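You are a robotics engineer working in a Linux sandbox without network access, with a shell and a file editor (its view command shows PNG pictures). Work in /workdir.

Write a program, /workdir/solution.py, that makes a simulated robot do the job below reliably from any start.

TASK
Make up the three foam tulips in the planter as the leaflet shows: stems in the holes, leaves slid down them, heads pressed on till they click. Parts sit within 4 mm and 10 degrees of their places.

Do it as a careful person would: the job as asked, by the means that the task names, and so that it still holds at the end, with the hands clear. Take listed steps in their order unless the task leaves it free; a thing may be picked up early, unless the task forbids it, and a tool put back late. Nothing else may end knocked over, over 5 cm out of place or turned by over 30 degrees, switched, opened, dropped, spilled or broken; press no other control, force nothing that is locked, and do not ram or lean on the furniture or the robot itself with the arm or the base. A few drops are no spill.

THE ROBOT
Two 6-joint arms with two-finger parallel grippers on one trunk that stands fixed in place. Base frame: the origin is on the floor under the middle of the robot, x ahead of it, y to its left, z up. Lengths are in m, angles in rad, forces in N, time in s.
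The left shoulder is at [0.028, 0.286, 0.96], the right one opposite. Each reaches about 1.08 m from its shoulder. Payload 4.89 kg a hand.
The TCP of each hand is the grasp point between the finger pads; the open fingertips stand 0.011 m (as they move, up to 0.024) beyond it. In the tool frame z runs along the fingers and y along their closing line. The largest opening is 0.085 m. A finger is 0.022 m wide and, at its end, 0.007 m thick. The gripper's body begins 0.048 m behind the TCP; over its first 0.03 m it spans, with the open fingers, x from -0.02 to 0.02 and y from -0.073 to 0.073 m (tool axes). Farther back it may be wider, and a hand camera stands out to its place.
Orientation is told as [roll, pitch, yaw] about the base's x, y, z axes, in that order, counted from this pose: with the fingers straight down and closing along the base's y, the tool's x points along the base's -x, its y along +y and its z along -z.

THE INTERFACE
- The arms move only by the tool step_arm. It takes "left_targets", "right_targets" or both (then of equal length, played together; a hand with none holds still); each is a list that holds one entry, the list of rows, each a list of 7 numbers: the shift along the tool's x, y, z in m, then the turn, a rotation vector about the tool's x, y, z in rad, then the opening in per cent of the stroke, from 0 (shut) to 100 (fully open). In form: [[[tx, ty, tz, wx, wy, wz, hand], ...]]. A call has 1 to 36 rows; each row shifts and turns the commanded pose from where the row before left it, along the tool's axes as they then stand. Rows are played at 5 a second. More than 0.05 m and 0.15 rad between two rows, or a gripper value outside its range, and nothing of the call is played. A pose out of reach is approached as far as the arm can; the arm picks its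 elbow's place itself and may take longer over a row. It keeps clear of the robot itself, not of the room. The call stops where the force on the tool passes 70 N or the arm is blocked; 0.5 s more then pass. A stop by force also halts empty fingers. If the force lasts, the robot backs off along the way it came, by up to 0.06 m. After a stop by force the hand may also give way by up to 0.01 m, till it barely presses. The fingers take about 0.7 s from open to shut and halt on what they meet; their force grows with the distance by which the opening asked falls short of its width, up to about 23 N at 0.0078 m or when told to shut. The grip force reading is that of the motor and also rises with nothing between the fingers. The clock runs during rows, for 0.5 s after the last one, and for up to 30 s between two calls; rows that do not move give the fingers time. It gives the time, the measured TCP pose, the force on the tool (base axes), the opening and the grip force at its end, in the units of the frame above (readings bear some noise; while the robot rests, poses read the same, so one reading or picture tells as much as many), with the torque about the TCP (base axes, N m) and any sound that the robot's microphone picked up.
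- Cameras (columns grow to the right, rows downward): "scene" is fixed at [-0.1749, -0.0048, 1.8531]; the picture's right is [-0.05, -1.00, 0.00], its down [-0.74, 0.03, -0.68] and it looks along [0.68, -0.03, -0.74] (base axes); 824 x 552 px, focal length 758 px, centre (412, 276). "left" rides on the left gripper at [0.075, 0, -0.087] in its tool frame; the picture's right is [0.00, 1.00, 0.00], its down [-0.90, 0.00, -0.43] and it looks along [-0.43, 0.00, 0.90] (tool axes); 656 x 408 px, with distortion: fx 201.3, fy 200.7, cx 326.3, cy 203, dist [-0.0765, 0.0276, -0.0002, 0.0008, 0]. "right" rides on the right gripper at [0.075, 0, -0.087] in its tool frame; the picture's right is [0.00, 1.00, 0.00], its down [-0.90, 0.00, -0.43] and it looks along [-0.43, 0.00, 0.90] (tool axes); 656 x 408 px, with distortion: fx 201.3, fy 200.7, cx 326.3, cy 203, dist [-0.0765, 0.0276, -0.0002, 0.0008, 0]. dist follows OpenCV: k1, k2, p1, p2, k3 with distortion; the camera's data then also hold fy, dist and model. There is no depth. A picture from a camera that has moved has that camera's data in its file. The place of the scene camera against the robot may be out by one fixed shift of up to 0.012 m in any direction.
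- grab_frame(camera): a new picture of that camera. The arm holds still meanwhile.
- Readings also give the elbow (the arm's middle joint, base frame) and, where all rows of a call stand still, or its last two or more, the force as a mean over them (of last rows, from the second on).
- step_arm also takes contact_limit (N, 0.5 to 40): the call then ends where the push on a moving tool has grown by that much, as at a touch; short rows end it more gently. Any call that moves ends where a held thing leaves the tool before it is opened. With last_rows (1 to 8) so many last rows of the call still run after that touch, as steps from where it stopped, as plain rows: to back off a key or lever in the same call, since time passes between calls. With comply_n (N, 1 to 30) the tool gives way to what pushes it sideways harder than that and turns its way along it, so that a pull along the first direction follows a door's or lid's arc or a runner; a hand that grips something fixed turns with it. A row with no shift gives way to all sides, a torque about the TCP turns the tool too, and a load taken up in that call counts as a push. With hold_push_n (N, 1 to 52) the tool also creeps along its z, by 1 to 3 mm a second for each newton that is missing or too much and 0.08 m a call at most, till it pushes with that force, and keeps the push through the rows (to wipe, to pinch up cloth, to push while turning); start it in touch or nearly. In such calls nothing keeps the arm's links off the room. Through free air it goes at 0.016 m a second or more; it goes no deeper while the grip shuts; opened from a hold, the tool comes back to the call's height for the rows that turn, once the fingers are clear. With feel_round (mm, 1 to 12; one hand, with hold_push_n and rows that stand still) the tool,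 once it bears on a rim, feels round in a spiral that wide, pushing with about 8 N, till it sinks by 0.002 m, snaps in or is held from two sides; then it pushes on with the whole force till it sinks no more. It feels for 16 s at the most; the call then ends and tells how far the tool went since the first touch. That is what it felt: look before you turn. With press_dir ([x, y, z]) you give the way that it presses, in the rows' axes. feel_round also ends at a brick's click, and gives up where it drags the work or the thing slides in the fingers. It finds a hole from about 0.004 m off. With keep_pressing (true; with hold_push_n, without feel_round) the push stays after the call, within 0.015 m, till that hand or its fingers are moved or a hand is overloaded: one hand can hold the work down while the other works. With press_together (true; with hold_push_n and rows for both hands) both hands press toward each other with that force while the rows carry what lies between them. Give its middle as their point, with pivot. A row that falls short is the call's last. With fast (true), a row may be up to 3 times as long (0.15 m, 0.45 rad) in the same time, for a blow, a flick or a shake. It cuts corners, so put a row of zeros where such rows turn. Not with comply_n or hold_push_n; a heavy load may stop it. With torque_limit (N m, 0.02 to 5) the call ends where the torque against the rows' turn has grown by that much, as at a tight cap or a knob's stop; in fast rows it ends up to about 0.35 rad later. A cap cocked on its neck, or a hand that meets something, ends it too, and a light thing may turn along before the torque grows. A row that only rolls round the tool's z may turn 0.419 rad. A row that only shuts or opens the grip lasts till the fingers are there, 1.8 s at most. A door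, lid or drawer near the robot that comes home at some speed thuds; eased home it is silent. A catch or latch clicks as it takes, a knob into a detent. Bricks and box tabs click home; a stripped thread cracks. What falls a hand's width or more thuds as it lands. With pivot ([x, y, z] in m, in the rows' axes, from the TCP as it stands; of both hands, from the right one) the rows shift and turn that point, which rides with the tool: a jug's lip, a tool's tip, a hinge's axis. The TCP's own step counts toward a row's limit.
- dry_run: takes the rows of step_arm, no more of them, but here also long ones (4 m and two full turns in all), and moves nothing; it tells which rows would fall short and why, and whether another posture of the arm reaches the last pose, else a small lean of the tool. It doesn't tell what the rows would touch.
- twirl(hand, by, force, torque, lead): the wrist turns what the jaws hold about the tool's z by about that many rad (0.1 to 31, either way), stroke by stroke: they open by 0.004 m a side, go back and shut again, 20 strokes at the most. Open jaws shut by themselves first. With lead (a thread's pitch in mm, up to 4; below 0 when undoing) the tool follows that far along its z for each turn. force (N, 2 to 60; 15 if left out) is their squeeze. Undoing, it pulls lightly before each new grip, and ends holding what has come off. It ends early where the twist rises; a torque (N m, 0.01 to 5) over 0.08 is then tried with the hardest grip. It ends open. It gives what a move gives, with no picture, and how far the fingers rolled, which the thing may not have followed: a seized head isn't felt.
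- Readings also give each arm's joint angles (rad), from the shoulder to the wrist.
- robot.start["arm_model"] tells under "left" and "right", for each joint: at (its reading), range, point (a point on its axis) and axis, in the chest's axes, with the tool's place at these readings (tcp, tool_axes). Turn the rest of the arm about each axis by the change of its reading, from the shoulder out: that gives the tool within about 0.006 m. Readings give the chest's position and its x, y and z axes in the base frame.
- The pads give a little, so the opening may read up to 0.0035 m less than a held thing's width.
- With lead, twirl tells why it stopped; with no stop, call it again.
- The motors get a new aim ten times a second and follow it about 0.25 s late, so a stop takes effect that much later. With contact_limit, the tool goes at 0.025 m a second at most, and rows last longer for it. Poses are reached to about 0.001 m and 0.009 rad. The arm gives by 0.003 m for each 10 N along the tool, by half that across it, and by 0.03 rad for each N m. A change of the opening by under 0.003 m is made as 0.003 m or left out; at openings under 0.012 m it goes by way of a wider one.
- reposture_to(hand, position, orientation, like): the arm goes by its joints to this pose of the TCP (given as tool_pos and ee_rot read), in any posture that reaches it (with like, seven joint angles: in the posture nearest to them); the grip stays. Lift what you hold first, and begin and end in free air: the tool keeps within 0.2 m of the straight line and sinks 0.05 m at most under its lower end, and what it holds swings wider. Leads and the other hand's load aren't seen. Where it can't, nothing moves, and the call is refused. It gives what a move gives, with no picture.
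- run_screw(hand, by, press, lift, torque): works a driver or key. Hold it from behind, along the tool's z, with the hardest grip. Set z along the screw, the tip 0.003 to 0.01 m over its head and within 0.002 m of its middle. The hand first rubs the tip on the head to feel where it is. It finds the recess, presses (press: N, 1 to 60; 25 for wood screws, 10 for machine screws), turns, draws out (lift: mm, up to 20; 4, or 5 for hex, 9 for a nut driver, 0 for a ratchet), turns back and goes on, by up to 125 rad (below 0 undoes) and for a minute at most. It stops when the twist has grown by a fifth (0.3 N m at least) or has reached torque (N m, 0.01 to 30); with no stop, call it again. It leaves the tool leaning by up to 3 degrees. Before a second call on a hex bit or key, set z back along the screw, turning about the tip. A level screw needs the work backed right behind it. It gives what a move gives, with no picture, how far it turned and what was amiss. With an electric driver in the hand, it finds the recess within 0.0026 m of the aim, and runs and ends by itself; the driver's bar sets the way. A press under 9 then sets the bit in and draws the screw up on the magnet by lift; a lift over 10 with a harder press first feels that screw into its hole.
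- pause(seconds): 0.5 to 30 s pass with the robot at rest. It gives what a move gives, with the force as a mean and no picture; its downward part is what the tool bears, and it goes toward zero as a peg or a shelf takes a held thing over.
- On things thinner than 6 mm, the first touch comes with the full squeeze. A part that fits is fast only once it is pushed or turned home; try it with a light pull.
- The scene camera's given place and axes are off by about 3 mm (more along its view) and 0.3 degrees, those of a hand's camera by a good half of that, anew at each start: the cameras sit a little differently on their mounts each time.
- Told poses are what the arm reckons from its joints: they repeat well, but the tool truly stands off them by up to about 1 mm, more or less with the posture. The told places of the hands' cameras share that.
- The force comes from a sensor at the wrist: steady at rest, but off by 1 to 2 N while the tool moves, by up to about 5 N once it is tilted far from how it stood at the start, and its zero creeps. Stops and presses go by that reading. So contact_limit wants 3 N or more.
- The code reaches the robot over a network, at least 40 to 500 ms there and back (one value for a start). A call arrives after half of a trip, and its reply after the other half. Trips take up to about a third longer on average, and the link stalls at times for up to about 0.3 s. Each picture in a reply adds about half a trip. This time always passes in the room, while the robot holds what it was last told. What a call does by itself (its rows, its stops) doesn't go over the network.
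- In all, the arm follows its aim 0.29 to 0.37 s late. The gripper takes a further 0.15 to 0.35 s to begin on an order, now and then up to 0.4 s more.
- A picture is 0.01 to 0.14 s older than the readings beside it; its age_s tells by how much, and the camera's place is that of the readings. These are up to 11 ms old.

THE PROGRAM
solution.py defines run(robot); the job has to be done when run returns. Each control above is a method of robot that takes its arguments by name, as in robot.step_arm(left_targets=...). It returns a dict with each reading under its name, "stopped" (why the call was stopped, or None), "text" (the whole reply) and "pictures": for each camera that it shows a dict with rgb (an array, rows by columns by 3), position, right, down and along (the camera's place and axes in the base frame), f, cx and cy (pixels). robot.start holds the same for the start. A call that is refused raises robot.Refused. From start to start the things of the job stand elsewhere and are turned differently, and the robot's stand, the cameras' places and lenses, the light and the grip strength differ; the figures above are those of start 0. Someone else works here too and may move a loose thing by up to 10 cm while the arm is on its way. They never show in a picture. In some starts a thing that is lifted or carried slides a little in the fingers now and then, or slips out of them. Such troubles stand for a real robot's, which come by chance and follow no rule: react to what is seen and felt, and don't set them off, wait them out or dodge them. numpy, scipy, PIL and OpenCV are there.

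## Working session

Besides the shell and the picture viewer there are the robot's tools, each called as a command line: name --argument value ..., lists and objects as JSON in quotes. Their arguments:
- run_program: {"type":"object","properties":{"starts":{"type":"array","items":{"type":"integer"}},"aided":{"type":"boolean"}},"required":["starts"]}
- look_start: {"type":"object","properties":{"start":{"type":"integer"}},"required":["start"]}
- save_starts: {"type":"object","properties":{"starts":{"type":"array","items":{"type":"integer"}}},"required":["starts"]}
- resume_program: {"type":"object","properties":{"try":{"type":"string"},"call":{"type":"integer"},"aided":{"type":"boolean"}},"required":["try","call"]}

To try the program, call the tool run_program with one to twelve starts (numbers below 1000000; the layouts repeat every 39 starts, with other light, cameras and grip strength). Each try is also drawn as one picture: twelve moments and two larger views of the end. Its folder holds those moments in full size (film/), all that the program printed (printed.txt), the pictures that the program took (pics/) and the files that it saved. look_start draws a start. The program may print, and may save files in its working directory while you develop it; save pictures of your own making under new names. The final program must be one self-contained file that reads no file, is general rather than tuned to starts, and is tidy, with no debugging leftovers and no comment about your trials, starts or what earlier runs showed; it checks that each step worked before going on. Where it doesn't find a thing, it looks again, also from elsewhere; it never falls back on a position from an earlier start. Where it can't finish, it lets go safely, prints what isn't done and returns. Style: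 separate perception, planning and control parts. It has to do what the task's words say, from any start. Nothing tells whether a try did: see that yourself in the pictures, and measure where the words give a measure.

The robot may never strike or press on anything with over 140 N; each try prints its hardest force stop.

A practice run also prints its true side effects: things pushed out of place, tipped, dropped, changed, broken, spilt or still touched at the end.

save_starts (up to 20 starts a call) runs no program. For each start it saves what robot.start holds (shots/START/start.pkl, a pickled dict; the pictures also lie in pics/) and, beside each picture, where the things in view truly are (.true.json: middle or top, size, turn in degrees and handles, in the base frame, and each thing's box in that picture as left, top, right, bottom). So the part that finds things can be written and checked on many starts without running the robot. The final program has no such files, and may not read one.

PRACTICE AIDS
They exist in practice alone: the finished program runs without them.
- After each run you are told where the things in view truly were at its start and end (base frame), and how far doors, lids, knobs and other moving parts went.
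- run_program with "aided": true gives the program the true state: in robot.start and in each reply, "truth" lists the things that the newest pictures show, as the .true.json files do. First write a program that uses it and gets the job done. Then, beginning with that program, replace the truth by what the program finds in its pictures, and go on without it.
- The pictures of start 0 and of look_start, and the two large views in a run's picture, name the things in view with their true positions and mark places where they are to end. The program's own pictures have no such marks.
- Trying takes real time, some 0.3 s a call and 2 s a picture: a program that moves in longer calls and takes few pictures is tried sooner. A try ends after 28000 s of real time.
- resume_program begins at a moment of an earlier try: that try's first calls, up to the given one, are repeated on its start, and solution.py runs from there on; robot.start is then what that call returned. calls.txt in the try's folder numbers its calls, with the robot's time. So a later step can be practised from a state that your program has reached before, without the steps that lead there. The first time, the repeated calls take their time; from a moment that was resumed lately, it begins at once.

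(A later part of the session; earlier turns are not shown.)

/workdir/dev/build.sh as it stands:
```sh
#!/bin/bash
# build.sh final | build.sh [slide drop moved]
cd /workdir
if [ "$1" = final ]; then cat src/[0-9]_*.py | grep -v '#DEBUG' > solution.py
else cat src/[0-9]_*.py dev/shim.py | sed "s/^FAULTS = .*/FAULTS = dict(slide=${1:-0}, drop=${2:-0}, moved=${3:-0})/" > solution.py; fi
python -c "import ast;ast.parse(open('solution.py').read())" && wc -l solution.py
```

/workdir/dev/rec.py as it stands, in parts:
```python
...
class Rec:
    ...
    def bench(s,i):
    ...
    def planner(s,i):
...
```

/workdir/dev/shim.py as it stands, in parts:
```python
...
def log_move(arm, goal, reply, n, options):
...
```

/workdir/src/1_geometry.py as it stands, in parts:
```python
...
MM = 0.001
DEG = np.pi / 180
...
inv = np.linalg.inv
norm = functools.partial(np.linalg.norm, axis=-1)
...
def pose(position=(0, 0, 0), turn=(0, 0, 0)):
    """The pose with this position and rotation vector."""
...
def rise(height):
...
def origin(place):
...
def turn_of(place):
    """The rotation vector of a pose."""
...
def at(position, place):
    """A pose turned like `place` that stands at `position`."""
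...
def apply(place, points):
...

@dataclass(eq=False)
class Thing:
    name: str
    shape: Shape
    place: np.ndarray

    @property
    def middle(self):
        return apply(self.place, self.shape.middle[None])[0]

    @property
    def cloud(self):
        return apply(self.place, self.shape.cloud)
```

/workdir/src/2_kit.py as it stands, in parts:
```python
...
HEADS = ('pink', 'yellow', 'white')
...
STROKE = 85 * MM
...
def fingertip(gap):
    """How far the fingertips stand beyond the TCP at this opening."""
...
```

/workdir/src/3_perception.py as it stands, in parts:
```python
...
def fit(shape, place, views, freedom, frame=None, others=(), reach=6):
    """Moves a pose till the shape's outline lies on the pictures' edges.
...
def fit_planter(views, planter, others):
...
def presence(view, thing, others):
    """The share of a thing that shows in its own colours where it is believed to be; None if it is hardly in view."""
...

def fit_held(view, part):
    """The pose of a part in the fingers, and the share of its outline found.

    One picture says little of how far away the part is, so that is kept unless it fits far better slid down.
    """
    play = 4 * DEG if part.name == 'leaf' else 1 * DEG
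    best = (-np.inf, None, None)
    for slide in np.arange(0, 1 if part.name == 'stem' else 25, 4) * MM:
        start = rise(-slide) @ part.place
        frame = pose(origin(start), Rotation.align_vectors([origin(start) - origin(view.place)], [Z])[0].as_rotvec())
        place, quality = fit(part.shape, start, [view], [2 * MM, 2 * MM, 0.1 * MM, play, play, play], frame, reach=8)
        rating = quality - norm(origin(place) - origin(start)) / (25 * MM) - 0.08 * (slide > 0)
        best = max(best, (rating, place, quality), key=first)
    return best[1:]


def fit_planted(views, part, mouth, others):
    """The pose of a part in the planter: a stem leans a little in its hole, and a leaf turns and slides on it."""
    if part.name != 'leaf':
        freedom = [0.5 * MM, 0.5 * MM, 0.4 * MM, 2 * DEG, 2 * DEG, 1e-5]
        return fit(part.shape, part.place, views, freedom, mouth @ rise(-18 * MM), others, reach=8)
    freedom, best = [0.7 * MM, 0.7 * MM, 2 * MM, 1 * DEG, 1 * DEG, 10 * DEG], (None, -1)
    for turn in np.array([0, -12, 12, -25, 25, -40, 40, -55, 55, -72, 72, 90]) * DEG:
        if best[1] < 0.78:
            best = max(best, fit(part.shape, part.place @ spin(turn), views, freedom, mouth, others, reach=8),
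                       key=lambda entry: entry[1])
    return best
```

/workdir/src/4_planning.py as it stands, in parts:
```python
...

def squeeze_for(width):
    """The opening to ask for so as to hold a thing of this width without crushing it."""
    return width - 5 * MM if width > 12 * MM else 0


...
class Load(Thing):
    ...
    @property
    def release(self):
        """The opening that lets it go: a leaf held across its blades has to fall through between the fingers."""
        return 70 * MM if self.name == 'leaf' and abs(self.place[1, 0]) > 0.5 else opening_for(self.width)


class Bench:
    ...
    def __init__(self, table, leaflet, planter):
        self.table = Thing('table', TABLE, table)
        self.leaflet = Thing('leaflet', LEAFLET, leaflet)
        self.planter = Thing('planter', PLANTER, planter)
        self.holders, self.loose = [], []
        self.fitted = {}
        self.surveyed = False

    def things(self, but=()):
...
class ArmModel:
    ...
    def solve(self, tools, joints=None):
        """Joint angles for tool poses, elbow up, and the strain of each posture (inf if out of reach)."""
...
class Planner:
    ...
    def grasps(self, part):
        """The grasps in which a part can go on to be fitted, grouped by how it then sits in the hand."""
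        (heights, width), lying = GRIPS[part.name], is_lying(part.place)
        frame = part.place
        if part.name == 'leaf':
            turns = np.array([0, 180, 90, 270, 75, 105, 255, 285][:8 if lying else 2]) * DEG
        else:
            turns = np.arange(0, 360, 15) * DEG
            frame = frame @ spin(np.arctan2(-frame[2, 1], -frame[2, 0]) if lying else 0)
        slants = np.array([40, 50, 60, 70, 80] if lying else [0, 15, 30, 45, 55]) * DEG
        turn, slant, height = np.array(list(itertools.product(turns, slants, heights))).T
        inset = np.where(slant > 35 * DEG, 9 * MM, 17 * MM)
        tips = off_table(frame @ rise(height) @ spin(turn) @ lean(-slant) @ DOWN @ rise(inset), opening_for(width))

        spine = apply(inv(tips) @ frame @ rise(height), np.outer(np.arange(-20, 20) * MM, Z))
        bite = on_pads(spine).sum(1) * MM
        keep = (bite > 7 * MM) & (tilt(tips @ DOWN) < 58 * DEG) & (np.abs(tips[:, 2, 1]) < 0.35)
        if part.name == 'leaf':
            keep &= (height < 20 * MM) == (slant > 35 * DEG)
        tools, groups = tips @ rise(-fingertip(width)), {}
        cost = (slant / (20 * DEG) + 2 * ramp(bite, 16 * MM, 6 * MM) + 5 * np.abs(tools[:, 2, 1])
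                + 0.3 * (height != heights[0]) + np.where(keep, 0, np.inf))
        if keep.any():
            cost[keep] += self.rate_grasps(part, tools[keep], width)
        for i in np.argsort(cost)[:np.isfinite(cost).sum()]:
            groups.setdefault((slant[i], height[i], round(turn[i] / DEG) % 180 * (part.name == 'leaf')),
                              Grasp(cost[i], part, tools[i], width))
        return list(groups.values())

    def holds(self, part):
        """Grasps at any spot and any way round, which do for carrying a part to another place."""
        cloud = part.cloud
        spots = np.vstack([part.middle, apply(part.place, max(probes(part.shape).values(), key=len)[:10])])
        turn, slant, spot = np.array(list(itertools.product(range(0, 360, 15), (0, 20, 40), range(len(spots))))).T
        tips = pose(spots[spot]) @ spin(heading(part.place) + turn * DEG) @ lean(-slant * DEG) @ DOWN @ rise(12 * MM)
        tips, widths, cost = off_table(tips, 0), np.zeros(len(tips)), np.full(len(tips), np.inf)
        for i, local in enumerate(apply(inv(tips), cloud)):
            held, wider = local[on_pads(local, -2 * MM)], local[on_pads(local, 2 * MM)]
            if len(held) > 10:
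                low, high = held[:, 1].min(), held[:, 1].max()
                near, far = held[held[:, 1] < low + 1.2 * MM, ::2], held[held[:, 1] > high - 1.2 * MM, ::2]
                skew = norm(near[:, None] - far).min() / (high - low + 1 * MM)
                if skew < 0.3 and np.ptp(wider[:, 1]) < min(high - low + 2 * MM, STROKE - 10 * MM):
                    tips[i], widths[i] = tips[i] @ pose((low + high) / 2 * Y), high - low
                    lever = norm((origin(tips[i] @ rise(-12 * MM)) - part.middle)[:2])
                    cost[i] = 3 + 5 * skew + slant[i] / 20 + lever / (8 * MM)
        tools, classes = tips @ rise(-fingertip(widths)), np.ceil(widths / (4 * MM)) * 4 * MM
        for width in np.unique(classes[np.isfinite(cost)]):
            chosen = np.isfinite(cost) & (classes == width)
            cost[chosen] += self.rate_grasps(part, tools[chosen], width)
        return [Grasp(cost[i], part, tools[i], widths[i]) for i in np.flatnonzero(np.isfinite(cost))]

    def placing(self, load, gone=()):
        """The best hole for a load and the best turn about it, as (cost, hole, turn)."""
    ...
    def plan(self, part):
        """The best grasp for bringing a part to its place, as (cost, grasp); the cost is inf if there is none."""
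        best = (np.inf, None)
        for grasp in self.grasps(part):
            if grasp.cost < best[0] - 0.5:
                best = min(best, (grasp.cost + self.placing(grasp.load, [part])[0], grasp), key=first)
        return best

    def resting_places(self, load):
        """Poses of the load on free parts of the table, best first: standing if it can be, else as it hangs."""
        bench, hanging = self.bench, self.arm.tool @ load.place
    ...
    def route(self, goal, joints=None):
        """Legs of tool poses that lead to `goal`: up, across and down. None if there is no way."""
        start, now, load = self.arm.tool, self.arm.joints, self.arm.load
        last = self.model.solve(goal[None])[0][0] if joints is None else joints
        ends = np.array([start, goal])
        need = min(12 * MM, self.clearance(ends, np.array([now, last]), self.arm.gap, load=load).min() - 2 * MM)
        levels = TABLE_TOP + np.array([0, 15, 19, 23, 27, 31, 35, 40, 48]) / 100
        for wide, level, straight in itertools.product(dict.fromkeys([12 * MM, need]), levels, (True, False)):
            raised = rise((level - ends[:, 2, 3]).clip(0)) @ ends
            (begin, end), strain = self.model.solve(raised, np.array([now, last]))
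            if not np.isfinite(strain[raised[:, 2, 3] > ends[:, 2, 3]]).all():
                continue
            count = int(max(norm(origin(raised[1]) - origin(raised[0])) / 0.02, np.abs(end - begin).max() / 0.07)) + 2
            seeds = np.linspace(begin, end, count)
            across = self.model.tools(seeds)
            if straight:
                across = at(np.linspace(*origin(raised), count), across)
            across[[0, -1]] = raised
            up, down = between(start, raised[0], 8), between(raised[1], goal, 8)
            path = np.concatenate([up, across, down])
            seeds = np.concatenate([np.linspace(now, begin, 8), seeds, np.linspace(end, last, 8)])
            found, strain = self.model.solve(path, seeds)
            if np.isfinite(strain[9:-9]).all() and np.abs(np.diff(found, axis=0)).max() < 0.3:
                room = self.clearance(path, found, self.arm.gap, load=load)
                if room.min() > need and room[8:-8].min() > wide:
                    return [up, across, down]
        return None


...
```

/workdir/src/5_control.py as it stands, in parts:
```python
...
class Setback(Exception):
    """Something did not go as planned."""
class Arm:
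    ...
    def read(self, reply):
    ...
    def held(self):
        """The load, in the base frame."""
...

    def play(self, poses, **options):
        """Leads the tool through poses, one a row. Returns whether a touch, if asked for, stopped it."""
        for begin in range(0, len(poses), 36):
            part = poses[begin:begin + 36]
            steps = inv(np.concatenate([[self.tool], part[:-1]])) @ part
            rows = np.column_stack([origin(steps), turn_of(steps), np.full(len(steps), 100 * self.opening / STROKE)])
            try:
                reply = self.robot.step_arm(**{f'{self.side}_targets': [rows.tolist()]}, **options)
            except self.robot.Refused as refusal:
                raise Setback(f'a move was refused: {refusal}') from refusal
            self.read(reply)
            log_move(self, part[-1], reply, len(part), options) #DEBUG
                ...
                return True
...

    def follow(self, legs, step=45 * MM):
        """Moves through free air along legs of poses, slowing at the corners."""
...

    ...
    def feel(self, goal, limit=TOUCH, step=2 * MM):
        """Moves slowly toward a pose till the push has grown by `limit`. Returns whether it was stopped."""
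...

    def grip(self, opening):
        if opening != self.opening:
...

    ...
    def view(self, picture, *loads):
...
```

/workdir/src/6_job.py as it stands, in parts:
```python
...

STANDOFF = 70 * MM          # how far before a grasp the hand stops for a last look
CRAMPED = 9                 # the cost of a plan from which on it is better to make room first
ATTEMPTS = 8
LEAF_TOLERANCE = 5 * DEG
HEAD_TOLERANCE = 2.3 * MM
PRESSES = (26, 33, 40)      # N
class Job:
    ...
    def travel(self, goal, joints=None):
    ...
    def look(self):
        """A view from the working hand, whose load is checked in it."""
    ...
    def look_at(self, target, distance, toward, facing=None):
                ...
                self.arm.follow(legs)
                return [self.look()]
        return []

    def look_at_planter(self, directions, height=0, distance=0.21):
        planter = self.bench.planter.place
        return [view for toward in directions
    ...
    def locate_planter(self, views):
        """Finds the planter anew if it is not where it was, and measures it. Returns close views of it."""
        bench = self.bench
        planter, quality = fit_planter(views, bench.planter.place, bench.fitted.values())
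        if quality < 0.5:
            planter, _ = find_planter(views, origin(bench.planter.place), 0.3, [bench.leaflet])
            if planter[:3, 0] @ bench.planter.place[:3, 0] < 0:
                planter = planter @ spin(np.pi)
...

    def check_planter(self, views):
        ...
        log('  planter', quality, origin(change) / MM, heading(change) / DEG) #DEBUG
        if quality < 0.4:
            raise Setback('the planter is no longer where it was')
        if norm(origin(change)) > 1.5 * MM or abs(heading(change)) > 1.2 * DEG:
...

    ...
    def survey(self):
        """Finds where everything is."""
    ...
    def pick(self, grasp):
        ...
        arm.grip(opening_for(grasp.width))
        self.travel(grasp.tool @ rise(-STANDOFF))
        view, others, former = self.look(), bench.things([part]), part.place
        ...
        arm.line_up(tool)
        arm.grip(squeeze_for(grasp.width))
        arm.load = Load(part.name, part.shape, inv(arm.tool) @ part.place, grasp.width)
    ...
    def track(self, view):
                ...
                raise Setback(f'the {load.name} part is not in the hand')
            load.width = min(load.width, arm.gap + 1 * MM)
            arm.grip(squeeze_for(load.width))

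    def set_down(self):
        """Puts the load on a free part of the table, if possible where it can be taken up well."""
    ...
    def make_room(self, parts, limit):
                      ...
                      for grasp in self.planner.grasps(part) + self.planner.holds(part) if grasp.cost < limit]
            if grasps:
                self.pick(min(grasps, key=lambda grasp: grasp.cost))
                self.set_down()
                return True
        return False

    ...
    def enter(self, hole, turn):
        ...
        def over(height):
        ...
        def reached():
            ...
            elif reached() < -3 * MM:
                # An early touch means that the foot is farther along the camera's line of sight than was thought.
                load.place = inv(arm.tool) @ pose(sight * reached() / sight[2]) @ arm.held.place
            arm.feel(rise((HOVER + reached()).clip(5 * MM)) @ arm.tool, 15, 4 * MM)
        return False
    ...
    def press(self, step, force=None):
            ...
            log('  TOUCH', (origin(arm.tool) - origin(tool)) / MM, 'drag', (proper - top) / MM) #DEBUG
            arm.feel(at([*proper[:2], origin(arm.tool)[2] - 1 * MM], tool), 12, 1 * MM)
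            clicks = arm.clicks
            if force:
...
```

```bash
cd /workdir; cat > dev/ed.py <<'E'
def sub(f,*pairs):
    import glob
    f=glob.glob('/workdir/src/%s_*.py'%f)[0] if isinstance(f,int) else f; s=open(f).read()
    for a,b in zip(pairs[::2],pairs[1::2]):
        assert s.count(a)==1,(s.count(a),a); s=s.replace(a,b)
    open(f,'w').write(s)
def cut(f,a,b,new):
    import glob
    f=glob.glob('/workdir/src/%s_*.py'%f)[0] if isinstance(f,int) else f; s=open(f).read()
    i=s.index(a); j=s.index(b,i+1) if b else len(s); open(f,'w').write(s[:i]+new+s[j:])
E
cd dev; python - <<'E'
from ed import *
cut(3,'def fit_held(','def fit_planted(','''def fit_held(view, part):
    """The pose of a part in the fingers, and the share of its outline found.

    One picture says little of how far away the part is, so that is kept unless it fits far better slid down.
    """
    if part.name == 'stem':
        pivot = part.place @ rise(apply(inv(part.place), origin(view.own[0].place)[None])[0, 2])
        return fit(part.shape, part.place, [view], [0.4 * MM, 0.4 * MM, 0.1 * MM, 1.5 * DEG, 1.5 * DEG, 1e-5], pivot, reach=8)
    play, fits = 4 * DEG if part.name == 'leaf' else 1 * DEG, []
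    for slide in np.arange(0, 25, 4) * MM:
        start = rise(-slide) @ part.place
        frame = pose(origin(start), Rotation.align_vectors([origin(start) - origin(view.place)], [Z])[0].as_rotvec())
        place, quality = fit(part.shape, start, [view], [2 * MM, 2 * MM, 0.1 * MM, play, play, play], frame, reach=8)
        fits.append((quality - norm(origin(place) - origin(start)) / (25 * MM) - 0.08 * (slide > 0), place, quality))
    return max(fits, key=first)[1:]


''')
cut(4,'def squeeze_for(','@dataclass','''def squeeze_for(name, width):
    """The opening to ask for so as to hold a part firmly. The heads are soft and give a good deal."""
    squeeze = width - (13 * MM if name in HEADS else 6.5 * MM)
    return squeeze * (squeeze > 5 * MM)


''')
sub(4,"tools, groups = tips @ rise(-fingertip(width)), {}","tools, groups = tips @ rise(-fingertip(squeeze_for(part.name, width))), {}",
"tools, classes = tips @ rise(-fingertip(widths)), np.ceil(widths / (4 * MM)) * 4 * MM","tools, classes = tips @ rise(-fingertip(squeeze_for(part.name, widths))), np.ceil(widths / (4 * MM)) * 4 * MM",
'''            if grasp.cost < best[0] - 0.5:
                best = min(best, (grasp.cost + self.placing(grasp.load, [part])[0], grasp), key=first)
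        return best
''','''            if grasp.cost < best[0] - 0.5:
                cost = grasp.cost + self.placing(grasp.load, [part])[0]
                if cost < best[0] and self.route(grasp.standoff):
                    best = (cost, grasp)
        return best
''',
'''    @property
    def load(self):''','''    @property
    def standoff(self):
        return self.tool @ rise(-STANDOFF)

    @property
    def load(self):''',
"HOVER = ","STANDOFF = 70 * MM       # how far before a grasp the hand stops for a last look\nHOVER = ",
'''        for wide, level, straight in itertools.product(dict.fromkeys([12 * MM, need]), levels, (True, False)):
            raised = rise((level - ends[:, 2, 3]).clip(0)) @ ends
            (begin, end), strain = self.model.solve(raised, np.array([now, last]))
            if not np.isfinite(strain[raised[:, 2, 3] > ends[:, 2, 3]]).all():
                continue
''','''        inward = (self.model.points[0] - origin(ends)) * (1, 1, 0)
        for wide, level, straight in itertools.product(dict.fromkeys([12 * MM, need]), levels, (True, False)):
            lifts = (level - ends[:, 2, 3]).clip(0)
            raised = rise(lifts) @ ends
            too_far = ~np.isfinite(self.model.solve(raised, np.array([now, last]))[1])
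            raised = pose(0.6 * inward * (lifts * too_far)[:, None]) @ raised
            (begin, end), strain = self.model.solve(raised, np.array([now, last]))
            if not np.isfinite(strain[lifts > 0]).all():
                continue
''',
"        self.surveyed = False\n","        self.surveyed = self.planter_lost = False\n")
cut(5,'    def play(','    def follow(','''    def command(self, poses, openings, **options):
        """Leads the tool through poses, one a row. Returns why it was stopped, or None."""
        steps = inv(np.concatenate([[self.tool], poses[:-1]])) @ poses
        rows = np.column_stack([origin(steps), turn_of(steps), np.broadcast_to(100 * openings / STROKE, len(steps))])
        try:
            reply = self.robot.step_arm(**{f'{self.side}_targets': [rows.tolist()]}, **options)
        except self.robot.Refused as refusal:
            raise Setback(f'a move was refused: {refusal}') from refusal
        self.read(reply)
        log_move(self, poses[-1], reply, len(poses), options) #DEBUG
        return reply['stopped']

    def play(self, poses, **options):
        """Moves through any number of poses. Returns whether a touch, if asked for, stopped it."""
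        for begin in range(0, len(poses), 36):
            stopped = self.command(poses[begin:begin + 36], self.opening, **options)
            if stopped and not (options and 'force' in stopped):
                raise Setback(f'a move was {stopped.split(";")[0]}')
            if stopped:
                return True
        return False

''')
cut(5,'    def grip(','    def release(','''    def grip(self, opening, gently=False):
        """Sets the fingers, if need be in small steps so that they do not knock a light thing over."""
        if opening != self.opening:
            count = max(int(abs(opening - self.opening) / (4 * MM)), 1) if gently else 1
            openings = np.append(np.linspace(self.opening, opening, count + 1)[1:], opening)
            self.opening = opening
            if self.command(np.array([self.tool] * len(openings)), openings):
                self.command(np.array([self.tool] * 2), opening)

''')
sub(6,"STANDOFF = 70 * MM          # how far before a grasp the hand stops for a last look\n","",
"HEAD_TOLERANCE = 2.3 * MM","HEAD_TOLERANCE = 2.9 * MM",
"self.travel(grasp.tool @ rise(-STANDOFF))","self.travel(grasp.standoff)",
"arm.grip(squeeze_for(grasp.width))","arm.grip(squeeze_for(part.name, grasp.width), gently=part.name != 'stem')",
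'''            load.width = min(load.width, arm.gap + 1 * MM)
            arm.grip(squeeze_for(load.width))
''','''            arm.grip(min(squeeze_for(load.name, load.width), arm.gap - 2 * MM))
''',
'''        bench = self.bench
        planter, quality = fit_planter(views, bench.planter.place, bench.fitted.values())
        change =''','''        bench = self.bench
        if all(presence(view, bench.planter, []) is None for view in views):
            return
        planter, quality = fit_planter(views, bench.planter.place, bench.fitted.values())
        change =''',
'''        if quality < 0.4:
            raise Setback('the planter is no longer''','''        bench.planter_lost = quality < 0.4
        if bench.planter_lost:
            raise Setback('the planter is no longer''',
'''                # An early touch means that the foot is farther along the camera's line of sight than was thought.
                load.place = inv(arm.tool) @ pose(sight * reached() / sight[2]) @ arm.held.place
''','''                # An early touch means that the load has slid down in the fingers.
                load.place = inv(arm.tool) @ rise(reached()) @ arm.held.place
''',
'''            if grasps:
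                self.pick(min(grasps, key=lambda grasp: grasp.cost))
                self.set_down()
                return True
''','''            for grasp in sorted(grasps, key=lambda grasp: grasp.cost)[:8]:
                if self.planner.route(grasp.standoff):
                    self.pick(grasp)
                    self.set_down()
                    return True
''',
'''            arm.feel(at([*proper[:2], origin(arm.tool)[2] - 1 * MM], tool), 12, 1 * MM)
''','''            # A leaning stem falls back the way it came unless it is drawn a little past the middle.
            aim = proper + 0.2 * (proper - top)
            arm.feel(at([*aim[:2], origin(arm.tool)[2] - 1 * MM], tool), 12, 1 * MM)
''',
'''            self.look()
        self.survey()

    def work''','''            self.look()
        if arm.load is None or self.bench.planter_lost:
            self.survey()

    def work''')
E
./build.sh 0.45
```

```text
1973 solution.py
```

run_program --starts '[39,14,29,20,21,9]' --aided true

```text
start 39: the program ran to its end; ended at 744 s after 299 calls; force stops 0; side effects: leaves on the floor; picture: runs/013_start39/film.png
truly, at the start (base frame, m): tulip planter middle [0.744, -0.089, 0.749], turned -50.0 degrees; tulip stem middle [0.847, -0.215, 0.796], turned -71.0 degrees; tulip stem middle [0.905, -0.195, 0.796], turned -71.0 degrees; tulip stem middle [0.964, -0.175, 0.796], turned -71.0 degrees; tulip leaf sleeve middle [0.465, 0.163, 0.757], turned -10.0 degrees; tulip leaf sleeve middle [0.625, -0.079, 0.757], turned 128.0 degrees; tulip leaf sleeve middle [0.601, -0.118, 0.757], turned -50.0 degrees; tulip head middle [0.531, 0.245, 0.75], turned -90.0 degrees; tulip head middle [0.654, -0.003, 0.738], turned -173.0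 degrees; tulip head middle [0.666, -0.164, 0.75], turned -104.0 degrees; leaflet middle [0.768, 0.117, 0.853], turned -44.0 degrees; leaf board middle [0.506, 0.096, 0.733], turned -45.0 degrees; flower board middle [0.581, 0.022, 0.73], turned -45.0 degrees
truly, at the end (base frame, m): tulip planter middle [0.744, -0.089, 0.749], turned -50.0 degrees; tulip stem middle [0.712, -0.05, 0.798], turned -50.0 degrees; tulip stem middle [0.776, -0.127, 0.798], turned -52.0 degrees; tulip stem middle [0.744, -0.089, 0.818], turned -80.0 degrees; tulip leaf sleeve middle [0.744, -0.09, 0.813], turned -166.0 degrees; tulip leaf sleeve middle [0.713, -0.049, 0.813], turned -161.0 degrees; tulip leaf sleeve middle [0.808, -0.458, 0.009], turned 114.0 degrees; tulip head middle [0.531, 0.245, 0.75], turned -90.0 degrees; tulip head middle [0.654, -0.003, 0.738], turned -173.0 degrees; tulip head middle [0.666, -0.164, 0.75], turned -104.0 degrees
Setback: a move was stopped in row 8 (right hand): the held thing left the tool
Setback: the leaf part is not in the hand
Setback: no leaf part is to be seen
Setback: no leaf part is to be seen
Setback: no leaf part is to be seen
Setback: no leaf part is to be seen
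Setback: no leaf part is to be seen
Setback: no leaf part is to be seen
Stopping: too many setbacks

start 14: the program ran to its end; ended at 1235 s after 562 calls; force stops 0; side effects: none; picture: runs/013_start14/film.png
truly, at the start (base frame, m): tulip planter middle [0.712, -0.104, 0.749], turned -45.0 degrees; tulip stem middle [0.792, -0.351, 0.796], turned -38.0 degrees; tulip stem middle [0.83, -0.303, 0.796], turned -38.0 degrees; tulip stem middle [0.869, -0.254, 0.796], turned -38.0 degrees; tulip leaf sleeve middle [0.362, 0.123, 0.729], turned -141.0 degrees; tulip leaf sleeve middle [0.544, 0.221, 0.757], turned 90.0 degrees; tulip leaf sleeve middle [0.436, 0.134, 0.767], turned 126.0 degrees; tulip head middle [0.591, -0.092, 0.75], turned 156.0 degrees; tulip head middle [0.747, -0.272, 0.75], turned 163.0 degrees; tulip head middle [0.677, -0.197, 0.75], turned 47.0 degrees; leaf board middle [0.428, 0.083, 0.733], turned -38.0 degrees; flower board middle [0.545, -0.013, 0.73], turned -45.0 degrees; leaflet middle [0.805, 0.027, 0.853], turned -45.0 degrees; stem rack middle [0.829, -0.302, 0.736], turned -38.0 degrees
truly, at the end (base frame, m): tulip planter middle [0.712, -0.104, 0.749], turned -45.0 degrees; tulip stem middle [0.71, -0.103, 0.818], turned -13.0 degrees; tulip stem middle [0.747, -0.14, 0.798], turned -18.0 degrees; tulip stem middle [0.675, -0.069, 0.798], turned -24.0 degrees; tulip leaf sleeve middle [0.747, -0.14, 0.813], turned 20.0 degrees; tulip leaf sleeve middle [0.71, -0.103, 0.813], turned -20.0 degrees; tulip leaf sleeve middle [0.676, -0.068, 0.813], turned 20.0 degrees; tulip head middle [0.674, -0.069, 0.884], turned 149.0 degrees; tulip head middle [0.302, 0.143, 0.737], turned 169.0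 degrees; tulip head middle [0.745, -0.14, 0.884], turned 54.0 degrees
Setback: a move was stopped in row 30 (right hand): the held thing left the tool
Setback: the yellow part is not in the hand
Setback: a move was stopped in row 4 (right hand): the held thing left the tool
Setback: the yellow part is not in the hand
Setback: the yellow part does not show in its place
Setback: there is no free way
Setback: there is no free way
Setback: there is no free way
Stopping: too many setbacks

start 29: the program ran to its end; ended at 1513 s after 567 calls; force stops 0; side effects: none; picture: runs/013_start29/film.png
truly, at the start (base frame, m): tulip planter middle [0.742, -0.165, 0.749], turned 45.0 degrees; tulip stem middle [0.843, -0.343, 0.796], turned -36.0 degrees; tulip stem middle [0.879, -0.293, 0.796], turned -36.0 degrees; tulip stem middle [0.915, -0.243, 0.796], turned -36.0 degrees; tulip leaf sleeve middle [0.511, 0.0, 0.767], turned -131.0 degrees; tulip leaf sleeve middle [0.654, 0.129, 0.733], turned -43.0 degrees; tulip leaf sleeve middle [0.665, 0.169, 0.757], turned 159.0 degrees; tulip head middle [0.639, -0.041, 0.76], turned -59.0 degrees; tulip head middle [0.43, 0.091, 0.75], turned 118.0 degrees; tulip head middle [0.509, 0.103, 0.75], turned 118.0 degrees; leaf board middle [0.577, 0.026, 0.733], turned -45.0 degrees; stem rack middle [0.877, -0.293, 0.736], turned -36.0 degrees; leaflet middle [0.892, -0.005, 0.853], turned -46.0 degrees
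truly, at the end (base frame, m): tulip planter middle [0.742, -0.165, 0.749], turned 45.0 degrees; tulip stem middle [0.778, -0.129, 0.798], turned -25.0 degrees; tulip stem middle [0.707, -0.2, 0.798], turned -25.0 degrees; tulip stem middle [0.741, -0.166, 0.818], turned -22.0 degrees; tulip leaf sleeve middle [0.778, -0.129, 0.813], turned -79.0 degrees; tulip leaf sleeve middle [0.707, -0.2, 0.813], turned -75.0 degrees; tulip leaf sleeve middle [0.741, -0.165, 0.813], turned 129.0 degrees; tulip head middle [0.708, -0.2, 0.884], turned -77.0 degrees; tulip head middle [0.43, 0.091, 0.75], turned 118.0 degrees; tulip head middle [0.759, -0.145, 0.793], turned 21.0 degrees
Setback: the leaf part is not in the hand
Setback: the leaf part is not in the hand
Setback: a move was stopped in row 4 (right hand): the held thing left the tool
Setback: the leaf part is not in the hand
Setback: the white part is no longer where it was
Setback: the white part does not show in its place
Setback: no white part is to be seen
Setback: no white part is to be seen
Setback: no white part is to be seen
Setback: no white part is to be seen
Setback: no white part is to be seen
Setback: no white part is to be seen
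Stopping: too many setbacks

start 20: the program ran to its end; ended at 852 s after 360 calls; force stops 0; side effects: none; picture: runs/013_start20/film.png
truly, at the start (base frame, m): tulip planter middle [0.706, -0.186, 0.749], turned -175.0 degrees; tulip stem middle [0.841, -0.399, 0.796], turned -28.0 degrees; tulip stem middle [0.869, -0.344, 0.796], turned -28.0 degrees; tulip stem middle [0.898, -0.289, 0.796], turned -28.0 degrees; tulip leaf sleeve middle [0.513, 0.045, 0.767], turned 36.0 degrees; tulip leaf sleeve middle [0.482, 0.136, 0.757], turned -78.0 degrees; tulip leaf sleeve middle [0.65, 0.162, 0.757], turned 121.0 degrees; tulip head middle [0.76, -0.306, 0.75], turned -97.0 degrees; tulip head middle [0.593, -0.128, 0.75], turned -152.0 degrees; tulip head middle [0.537, -0.093, 0.76], turned -45.0 degrees; leaf board middle [0.516, 0.032, 0.733], turned -46.0 degrees; flower board middle [0.581, -0.049, 0.73], turned -45.0 degrees; stem rack middle [0.868, -0.344, 0.736], turned -28.0 degrees; leaflet middle [0.864, -0.029, 0.853], turned -44.0 degrees
truly, at the end (base frame, m): tulip planter middle [0.706, -0.186, 0.749], turned -175.0 degrees; tulip stem middle [0.655, -0.19, 0.798], turned -15.0 degrees; tulip stem middle [0.755, -0.182, 0.798], turned -15.0 degrees; tulip stem middle [0.706, -0.185, 0.818], turned -15.0 degrees; tulip leaf sleeve middle [0.655, -0.19, 0.813], turned 70.0 degrees; tulip leaf sleeve middle [0.756, -0.182, 0.813], turned -115.0 degrees; tulip leaf sleeve middle [0.706, -0.185, 0.813], turned 70.0 degrees; tulip head middle [0.754, -0.183, 0.884], turned -92.0 degrees; tulip head middle [0.707, -0.185, 0.904], turned -152.0 degrees; tulip head middle [0.654, -0.19, 0.884], turned -57.0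 degrees
Setback: the stem part is no longer where it was
Setback: the leaf part is not in the hand
Setback: the leaf part is not in the hand

start 21: the program ran to its end; ended at 1043 s after 455 calls; force stops 0; side effects: none; picture: runs/013_start21/film.png
truly, at the start (base frame, m): tulip planter middle [0.621, 0.489, 0.749], turned 2.0 degrees; tulip stem middle [0.862, 0.474, 0.796], turned -13.0 degrees; tulip stem middle [0.877, 0.535, 0.796], turned -13.0 degrees; tulip stem middle [0.891, 0.595, 0.796], turned -13.0 degrees; tulip leaf sleeve middle [0.334, 0.555, 0.767], turned 7.0 degrees; tulip leaf sleeve middle [0.226, 0.513, 0.757], turned -67.0 degrees; tulip leaf sleeve middle [0.33, 0.364, 0.757], turned -172.0 degrees; tulip head middle [0.252, 0.622, 0.75], turned -138.0 degrees; tulip head middle [0.758, 0.453, 0.75], turned 64.0 degrees; tulip head middle [0.328, 0.645, 0.75], turned 26.0 degrees; flower board middle [0.445, 0.476, 0.73], turned 0.0 degrees; leaf board middle [0.34, 0.476, 0.733], turned 0.0 degrees; leaflet middle [0.587, 0.682, 0.853], turned 1.0 degrees
truly, at the end (base frame, m): tulip planter middle [0.621, 0.489, 0.749], turned 2.0 degrees; tulip stem middle [0.67, 0.49, 0.798], turned -11.0 degrees; tulip stem middle [0.571, 0.487, 0.798], turned -18.0 degrees; tulip stem middle [0.621, 0.489, 0.818], turned -21.0 degrees; tulip leaf sleeve middle [0.571, 0.487, 0.813], turned -119.0 degrees; tulip leaf sleeve middle [0.67, 0.49, 0.813], turned 69.0 degrees; tulip leaf sleeve middle [0.621, 0.489, 0.813], turned 62.0 degrees; tulip head middle [0.572, 0.487, 0.884], turned 162.0 degrees; tulip head middle [0.622, 0.489, 0.904], turned 56.0 degrees; tulip head middle [0.669, 0.49, 0.884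], turned -10.0 degrees
Setback: the leaf part is not in the hand
Setback: the leaf part is not in the hand
Setback: a move was stopped in row 22 (left hand): the held thing left the tool
Setback: the leaf part is not in the hand

start 9: the program ran to its end; ended at 9368 s after 3159 calls; force stops 0; side effects: none; picture: runs/013_start9/film.png
truly, at the start (base frame, m): tulip planter middle [0.764, -0.195, 0.749], turned -29.0 degrees; tulip stem middle [0.82, -0.373, 0.796], turned -40.0 degrees; tulip stem middle [0.859, -0.325, 0.796], turned -40.0 degrees; tulip stem middle [0.899, -0.277, 0.796], turned -40.0 degrees; tulip leaf sleeve middle [0.431, 0.036, 0.757], turned 94.0 degrees; tulip leaf sleeve middle [0.527, 0.089, 0.757], turned -130.0 degrees; tulip leaf sleeve middle [0.638, 0.106, 0.757], turned -109.0 degrees; tulip head middle [0.679, -0.068, 0.76], turned 40.0 degrees; tulip head middle [0.676, -0.265, 0.75], turned -75.0 degrees; tulip head middle [0.562, -0.18, 0.75], turned 155.0 degrees; leaf board middle [0.542, -0.01, 0.733], turned -45.0 degrees; flower board middle [0.616, -0.084, 0.73], turned -45.0 degrees; stem rack middle [0.858, -0.325, 0.736], turned -40.0 degrees; leaflet middle [0.876, -0.059, 0.853], turned -45.0 degrees
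truly, at the end (base frame, m): tulip planter middle [0.764, -0.195, 0.749], turned -29.0 degrees; tulip stem middle [0.721, -0.172, 0.798], turned -41.0 degrees; tulip stem middle [0.808, -0.219, 0.798], turned -42.0 degrees; tulip stem middle [0.763, -0.197, 0.818], turned -42.0 degrees; tulip leaf sleeve middle [0.72, -0.172, 0.813], turned 36.0 degrees; tulip leaf sleeve middle [0.808, -0.219, 0.813], turned -144.0 degrees; tulip leaf sleeve middle [0.764, -0.196, 0.813], turned -148.0 degrees; tulip head middle [0.721, -0.172, 0.884], turned 38.0 degrees; tulip head middle [0.819, -0.162, 0.75], turned -36.0 degrees; tulip head middle [0.808, -0.219, 0.884], turned 150.0 degrees
Setback: the leaf part is not in the hand
Setback: the leaf part is not in the hand
Setback: the yellow part is not in the hand
Setback: no yellow part is to be seen
Setback: no yellow part is to be seen
Setback: the yellow parts cannot be brought to their places
Setback: the yellow parts cannot be brought to their places
Setback: no yellow part is to be seen
Setback: the yellow parts cannot be brought to their places
Setback: the yellow parts cannot be brought to their places
Stopping: too many setbacks
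```

```bash
cd /workdir; ls; ls runs; wc -l src/*.py; cat dev/build.sh; cat src/1_geometry.py src/2_kit.py
```

```text
dev
pics
runs
shots
solution.py
src
start0
view
002_start1
004_start0
005_start0
006_start0
007_start5
008_start7
009_start40
009_start41
009_start42
009_start43
009_start45
009_start46
009_start47
009_start53
009_start58
009_start60
009_start62
009_start63
010_start0
011_start1
011_start2
011_start3
011_start4
011_start6
011_start7
011_start8
011_start9
012_start0
012_start24
012_start3
012_start6
013_start14
013_start20
013_start21
013_start29
013_start39
013_start9
  186 src/1_geometry.py
   82 src/2_kit.py
  589 src/3_perception.py
  411 src/4_planning.py
  106 src/5_control.py
  489 src/6_job.py
 1863 total
#!/bin/bash
# build.sh final | build.sh [slide drop moved]
cd /workdir
if [ "$1" = final ]; then cat src/[0-9]_*.py | grep -v '#DEBUG' > solution.py
else cat src/[0-9]_*.py dev/shim.py | sed "s/^FAULTS = .*/FAULTS = dict(slide=${1:-0}, drop=${2:-0}, moved=${3:-0})/" > solution.py; fi
python -c "import ast;ast.parse(open('solution.py').read())" && wc -l solution.py
"""Make up three foam tulips in their planter, as the leaflet shows.

The parts of this file, in order: geometry, the kit and the hand, perception,
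planning, control, and the job that ties them together. Poses are 4x4 matrices
in the base frame and may be stacked; lengths are in m and angles in rad.
"""
import functools
import itertools
import operator
from dataclasses import dataclass

import cv2
import numpy as np
from scipy.optimize import least_squares
from scipy.spatial import ConvexHull, cKDTree
from scipy.spatial.transform import Rotation

# =============================================================================
# Geometry
# =============================================================================

MM = 0.001
DEG = np.pi / 180
X, Y, Z = np.eye(3)
inv = np.linalg.inv
norm = functools.partial(np.linalg.norm, axis=-1)
first = operator.itemgetter(0)


def pose(position=(0, 0, 0), turn=(0, 0, 0)):
    """The pose with this position and rotation vector."""
    position, turn = np.broadcast_arrays(np.asarray(position, float), np.asarray(turn, float))
    stack = position.shape[:-1]
    out = np.zeros(stack + (4, 4))
    out[..., :3, :3] = Rotation.from_rotvec(turn.reshape(-1, 3).copy()).as_matrix().reshape(stack + (3, 3))
    out[..., :3, 3] = position
    out[..., 3, 3] = 1
    return out


def rise(height):
    return pose(np.multiply.outer(height, Z))


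def spin(angle):
    return pose(turn=np.multiply.outer(angle, Z))


def lean(angle):
    return pose(turn=np.multiply.outer(angle, Y))


def origin(place):
    return place[..., :3, 3]


def axis(place):
    return place[..., :3, 2]


def heading(place):
    return np.arctan2(place[..., 1, 0], place[..., 0, 0])


def tilt(place):
    return np.arccos(np.clip(place[..., 2, 2], -1, 1))


def turn_of(place):
    """The rotation vector of a pose."""
    vectors = Rotation.from_matrix(place[..., :3, :3].reshape(-1, 3, 3)).as_rotvec()
    return vectors.reshape(place.shape[:-2] + (3,))


def at(position, place):
    """A pose turned like `place` that stands at `position`."""
    return pose(position - origin(place)) @ place


def apply(place, points):
    return points @ np.swapaxes(place[..., :3, :3], -1, -2) + place[..., None, :3, 3]


def wrap(angle, period=2 * np.pi):
    return (angle + period / 2) % period - period / 2


def ramp(value, low, high):
    """0 at `low`, rising evenly to 1 at `high`."""
    return np.clip((value - low) / (high - low), 0, 1)


def between(start, end, count):
    """`count` poses on the straight way from `start` to `end`, the last one being `end`."""
    share = np.arange(1, count + 1)[:, None] / count
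    step = inv(start) @ end
    return start @ pose(share * origin(step), share * turn_of(step))


def paced(path, step, turn, eased=False):
    """Poses along a path, its first left out, at most `step` and `turn` apart. Eased, they crowd at both ends."""
    moves = inv(path[:-1]) @ path[1:]
    times = np.append(0, np.cumsum(np.maximum(norm(origin(moves)) / step, norm(turn_of(moves)) / turn) + 1e-9))
    marks = np.linspace(0, 1, int(times[-1] * (1.5 if eased else 1)) + 2)[1:]
    marks = times[-1] * (marks ** 2 * (3 - 2 * marks) if eased else marks)
    index = np.searchsorted(times, marks).clip(1, len(moves)) - 1
    share = ((marks - times[index]) / np.diff(times)[index])[:, None]
    return path[index] @ pose(share * origin(moves[index]), share * turn_of(moves[index]))


class Shape:
    """A rigid body made of convex pieces, each given as (colour, corner points in mm)."""

    def __init__(self, pieces, spacing=5 * MM):
        self.colours = np.array([colour for colour, _ in pieces])
        self.corners = [np.asarray(corners, float) * MM for _, corners in pieces]
        self.hulls = [ConvexHull(corners) for corners in self.corners]
        faces = [np.unique(hull.equations.round(5), axis=0) for hull in self.hulls]
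        self.faces = np.vstack(faces)
        self.first_face = np.cumsum([0] + [len(f) for f in faces[:-1]])
        self.spacing = spacing
        every = np.vstack(self.corners)
        self.middle = (every.min(0) + every.max(0)) / 2
        self.radius = norm(every - self.middle).max()

    def cloud(self):
        """Points spread over the surface."""
        points = []
        for hull in self.hulls:
            for triangle in hull.points[hull.simplices]:
                steps = int(1.5 * norm(triangle - np.roll(triangle, 1, 0)).max() / self.spacing) + 1
                i, j = np.triu_indices(steps + 1)
                points.append(np.column_stack([i, j - i, steps - j]) / steps @ triangle)
        points = np.vstack(points)
        points = points[np.argsort(-norm(points - self.middle))]
        return points[np.unique(np.round(points / self.spacing), axis=0, return_index=True)[1]]

    def distance(self, points):
        """How far points lie outside the body at least (negative inside)."""
        heights = self.faces[:, :3] @ points.T + self.faces[:, 3:]
        return np.min([part.max(0) for part in np.split(heights, self.first_face[1:])], axis=0)

    def hits(self, start, rays):
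        """At what multiple of each ray it enters each piece (inf where it misses)."""
        slope = rays @ self.faces[:, :3].T
        crossing = -(self.faces[:, :3] @ start + self.faces[:, 3]) / np.where(slope == 0, 1e-12, slope)
        enter = np.maximum.reduceat(np.where(slope < 0, crossing, 0), self.first_face, axis=1)
        leave = np.minimum.reduceat(np.where(slope < 0, np.inf, crossing), self.first_face, axis=1)
        return np.where(enter < leave, enter, np.inf)


def box(xs, ys, zs):
    return np.array(list(itertools.product(xs, ys, zs)), float)


def lathe(profile, centre=(0, 0), sides=16):
    """The corners of a round body with the profile [(radius, height), ...]."""
    angles = np.arange(sides) * 2 * np.pi / sides
    return np.array([(centre[0] + r * np.cos(a), centre[1] + r * np.sin(a), z) for r, z in profile for a in angles])


def rounded_box(length, width, corner, zs):
    return np.vstack([lathe([(corner, z) for z in zs], (sx * (length / 2 - corner), sy * (width / 2 - corner)))
                      for sx in (-1, 1) for sy in (-1, 1)])


def prism(outline_yz, half_width):
    return np.array([(x, y, z) for x in (-half_width, half_width) for y, z in outline_yz], float)


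@dataclass(eq=False)
class Thing:
    name: str
    shape: Shape
    place: np.ndarray

    @property
    def middle(self):
        return apply(self.place, self.shape.middle[None])[0]

    @property
    def cloud(self):
        return apply(self.place, self.shape.cloud)


# =============================================================================
# The kit and the hand. A thing's frame stands at the middle of its foot, z up.
# =============================================================================

TABLE_TOP = 0.72
TABLE_SIZE = (0.94, 0.44)
SOIL_HEIGHT = 56 * MM
HOLE_SPACING = 50 * MM
HOLE_DEPTHS = (48 * MM, 28 * MM, 48 * MM)
STEM_LENGTH = 140 * MM
HEAD_HEIGHT = 59 * MM
HEAD_SOCKET = 14 * MM

BLADE = np.array([  # rows of one edge, the midrib and the other edge, from the root to the tip
    [(7.4, 0.5, 12.6), (8.0, 0, 12.6), (7.2, -0.5, 12.6)],
    [(6.5, 5.4, 22.2), (8.8, 0, 21.8), (5.7, -5.0, 22.3)],
    [(6.9, 8.0, 32.0), (10.6, 0, 31.1), (6.6, -7.8, 32.1)],
    [(8.4, 9.4, 42.0), (13.3, 0, 40.3), (9.1, -9.6, 41.7)],
    [(11.3, 9.7, 52.1), (17.0, 0, 49.6), (13.3, -10.4, 51.2)],
    [(14.8, 9.1, 60.0), (20.5, 0, 57.0), (17.6, -10.2, 58.5)],
    [(19.5, 7.5, 67.5), (24.7, 0, 64.4), (22.6, -8.9, 65.6)],
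    [(24.2, 5.2, 72.6), (28.2, 0, 69.9), (26.8, -6.5, 70.8)],
    [(30.5, 0.4, 74.7), (31.1, 0, 74.3), (30.7, -0.5, 74.6)]])
BLOOM = [(6.5, 13), (10.1, 15.5), (14.7, 20.5), (17.1, 27), (17.3, 35), (16.5, 44), (14, 53), (11, 58.5)]

PARTS = {
    'stem': Shape([('green', lathe([(2.4, 0), (3, 1), (3, 126)])),
                   ('pale', lathe([(3, 126), (3, 135.5), (2.3, 138.5), (0.9, 140)]))], 4 * MM),
    'leaf': Shape([('green', lathe([(6.9, 0), (6.9, 25.5)]))]
                  + [('green', BLADE[i:i + 2].reshape(-1, 3) * (side, side, 1))
                     for side in (1, -1) for i in range(len(BLADE) - 1)], 4 * MM),
    **{colour: Shape([('green', lathe([(6.2, 0), (6.2, 14)])), (colour, lathe(BLOOM))])
       for colour in ('pink', 'yellow', 'white')}}
HEADS = ('pink', 'yellow', 'white')

TABLE = Shape([('table', box((-470, 470), (-220, 220), (-20, 0)))])
PLANTER = Shape([('cream', rounded_box(164, 74, 6, (0, 58)))], 7 * MM)
SOIL = Shape([('soil', rounded_box(155, 65, 4, (56.5, 57)))])
RACK = Shape([('wood', box((-84, 84), (-28, 28), (0, 32)))], 7 * MM)
BOARD = Shape([('wood', box((-84, 84), (-35, 35), (0, 10)))]
              + [('wood', box((x - 3, x + 3), (-3, 3), (10, 26))) for x in (-56, 0, 56)], 7 * MM)
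LEAFLET = Shape([('cream', prism([(0, 0), (153, 265), (193, 0)], 210))], 12 * MM)

# What the leaflet shows. The planter's x runs from left to right as seen from its printed side,
# its holes are counted that way, and turns are counted from it.
STEPS = [(name, hole) for name in ('stem', 'leaf') for hole in (0, 2, 1)] + [('pink', 0), ('white', 2), ('yellow', 1)]
LEAF_TURN = 64 * DEG

STROKE = 85 * MM
PAD_LENGTH = 37.5 * MM
DOWN = lean(np.pi)


def fingertip(gap):
    """How far the fingertips stand beyond the TCP at this opening."""
    swing = np.arcsin(gap / (2 * 57.5 * MM) - np.sin(5.7 * DEG))
    return 11 * MM + 57.5 * MM * (np.cos(swing) - np.cos(39.8 * DEG))


def gripper(gap):
    """The hand's shape in the tool frame at this opening."""
    return _gripper(round(gap / MM))


@functools.cache
def _gripper(gap):
    inner, tip = gap / 2, fingertip(gap * MM) / MM
    finger = [prism([(inner, tip), (inner + 7, tip), (inner + 9, tip - 38), (inner, tip - 38)], 11),
              prism([(inner + 7, tip - 17), (inner + 13, tip - 22), (inner + 32, tip - 48), (inner + 30, tip - 56),
                     (inner + 4, tip - 50), (inner + 4, tip - 38)], 13.5),
              prism([(inner + 4, tip - 41), (inner + 12, tip - 37), (inner + 20, tip - 44), (21, -81), (7, -75)], 19.5),
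              prism([(inner + 32, tip - 47), (inner + 19, tip - 52), (30, -88), (62 + inner * 0.27, -63 - inner * 0.4),
                     (58, -58 - inner * 0.8)], 13.5)]
    body = [prism([(-13, -70), (13, -70), (38, -80), (38, -100), (-38, -100), (-38, -80)], 30),
            prism([(-14, -50), (14, -50), (20, -75), (-20, -75)], 18),
            lathe([(44, -100), (44, -250)], sides=8),
            box((-64, -30), (-24, 24), (-145, -88))]
    camera = [box((40, 80), (-8, 8), (-128, -102)), box((62, 102), (-15, 15), (-120, -82))]
    return Shape([('hand', piece * (1, side, 1)) for piece in finger for side in (1, -1)]
                 + [('hand', piece) for piece in body + camera], 12 * MM)
```

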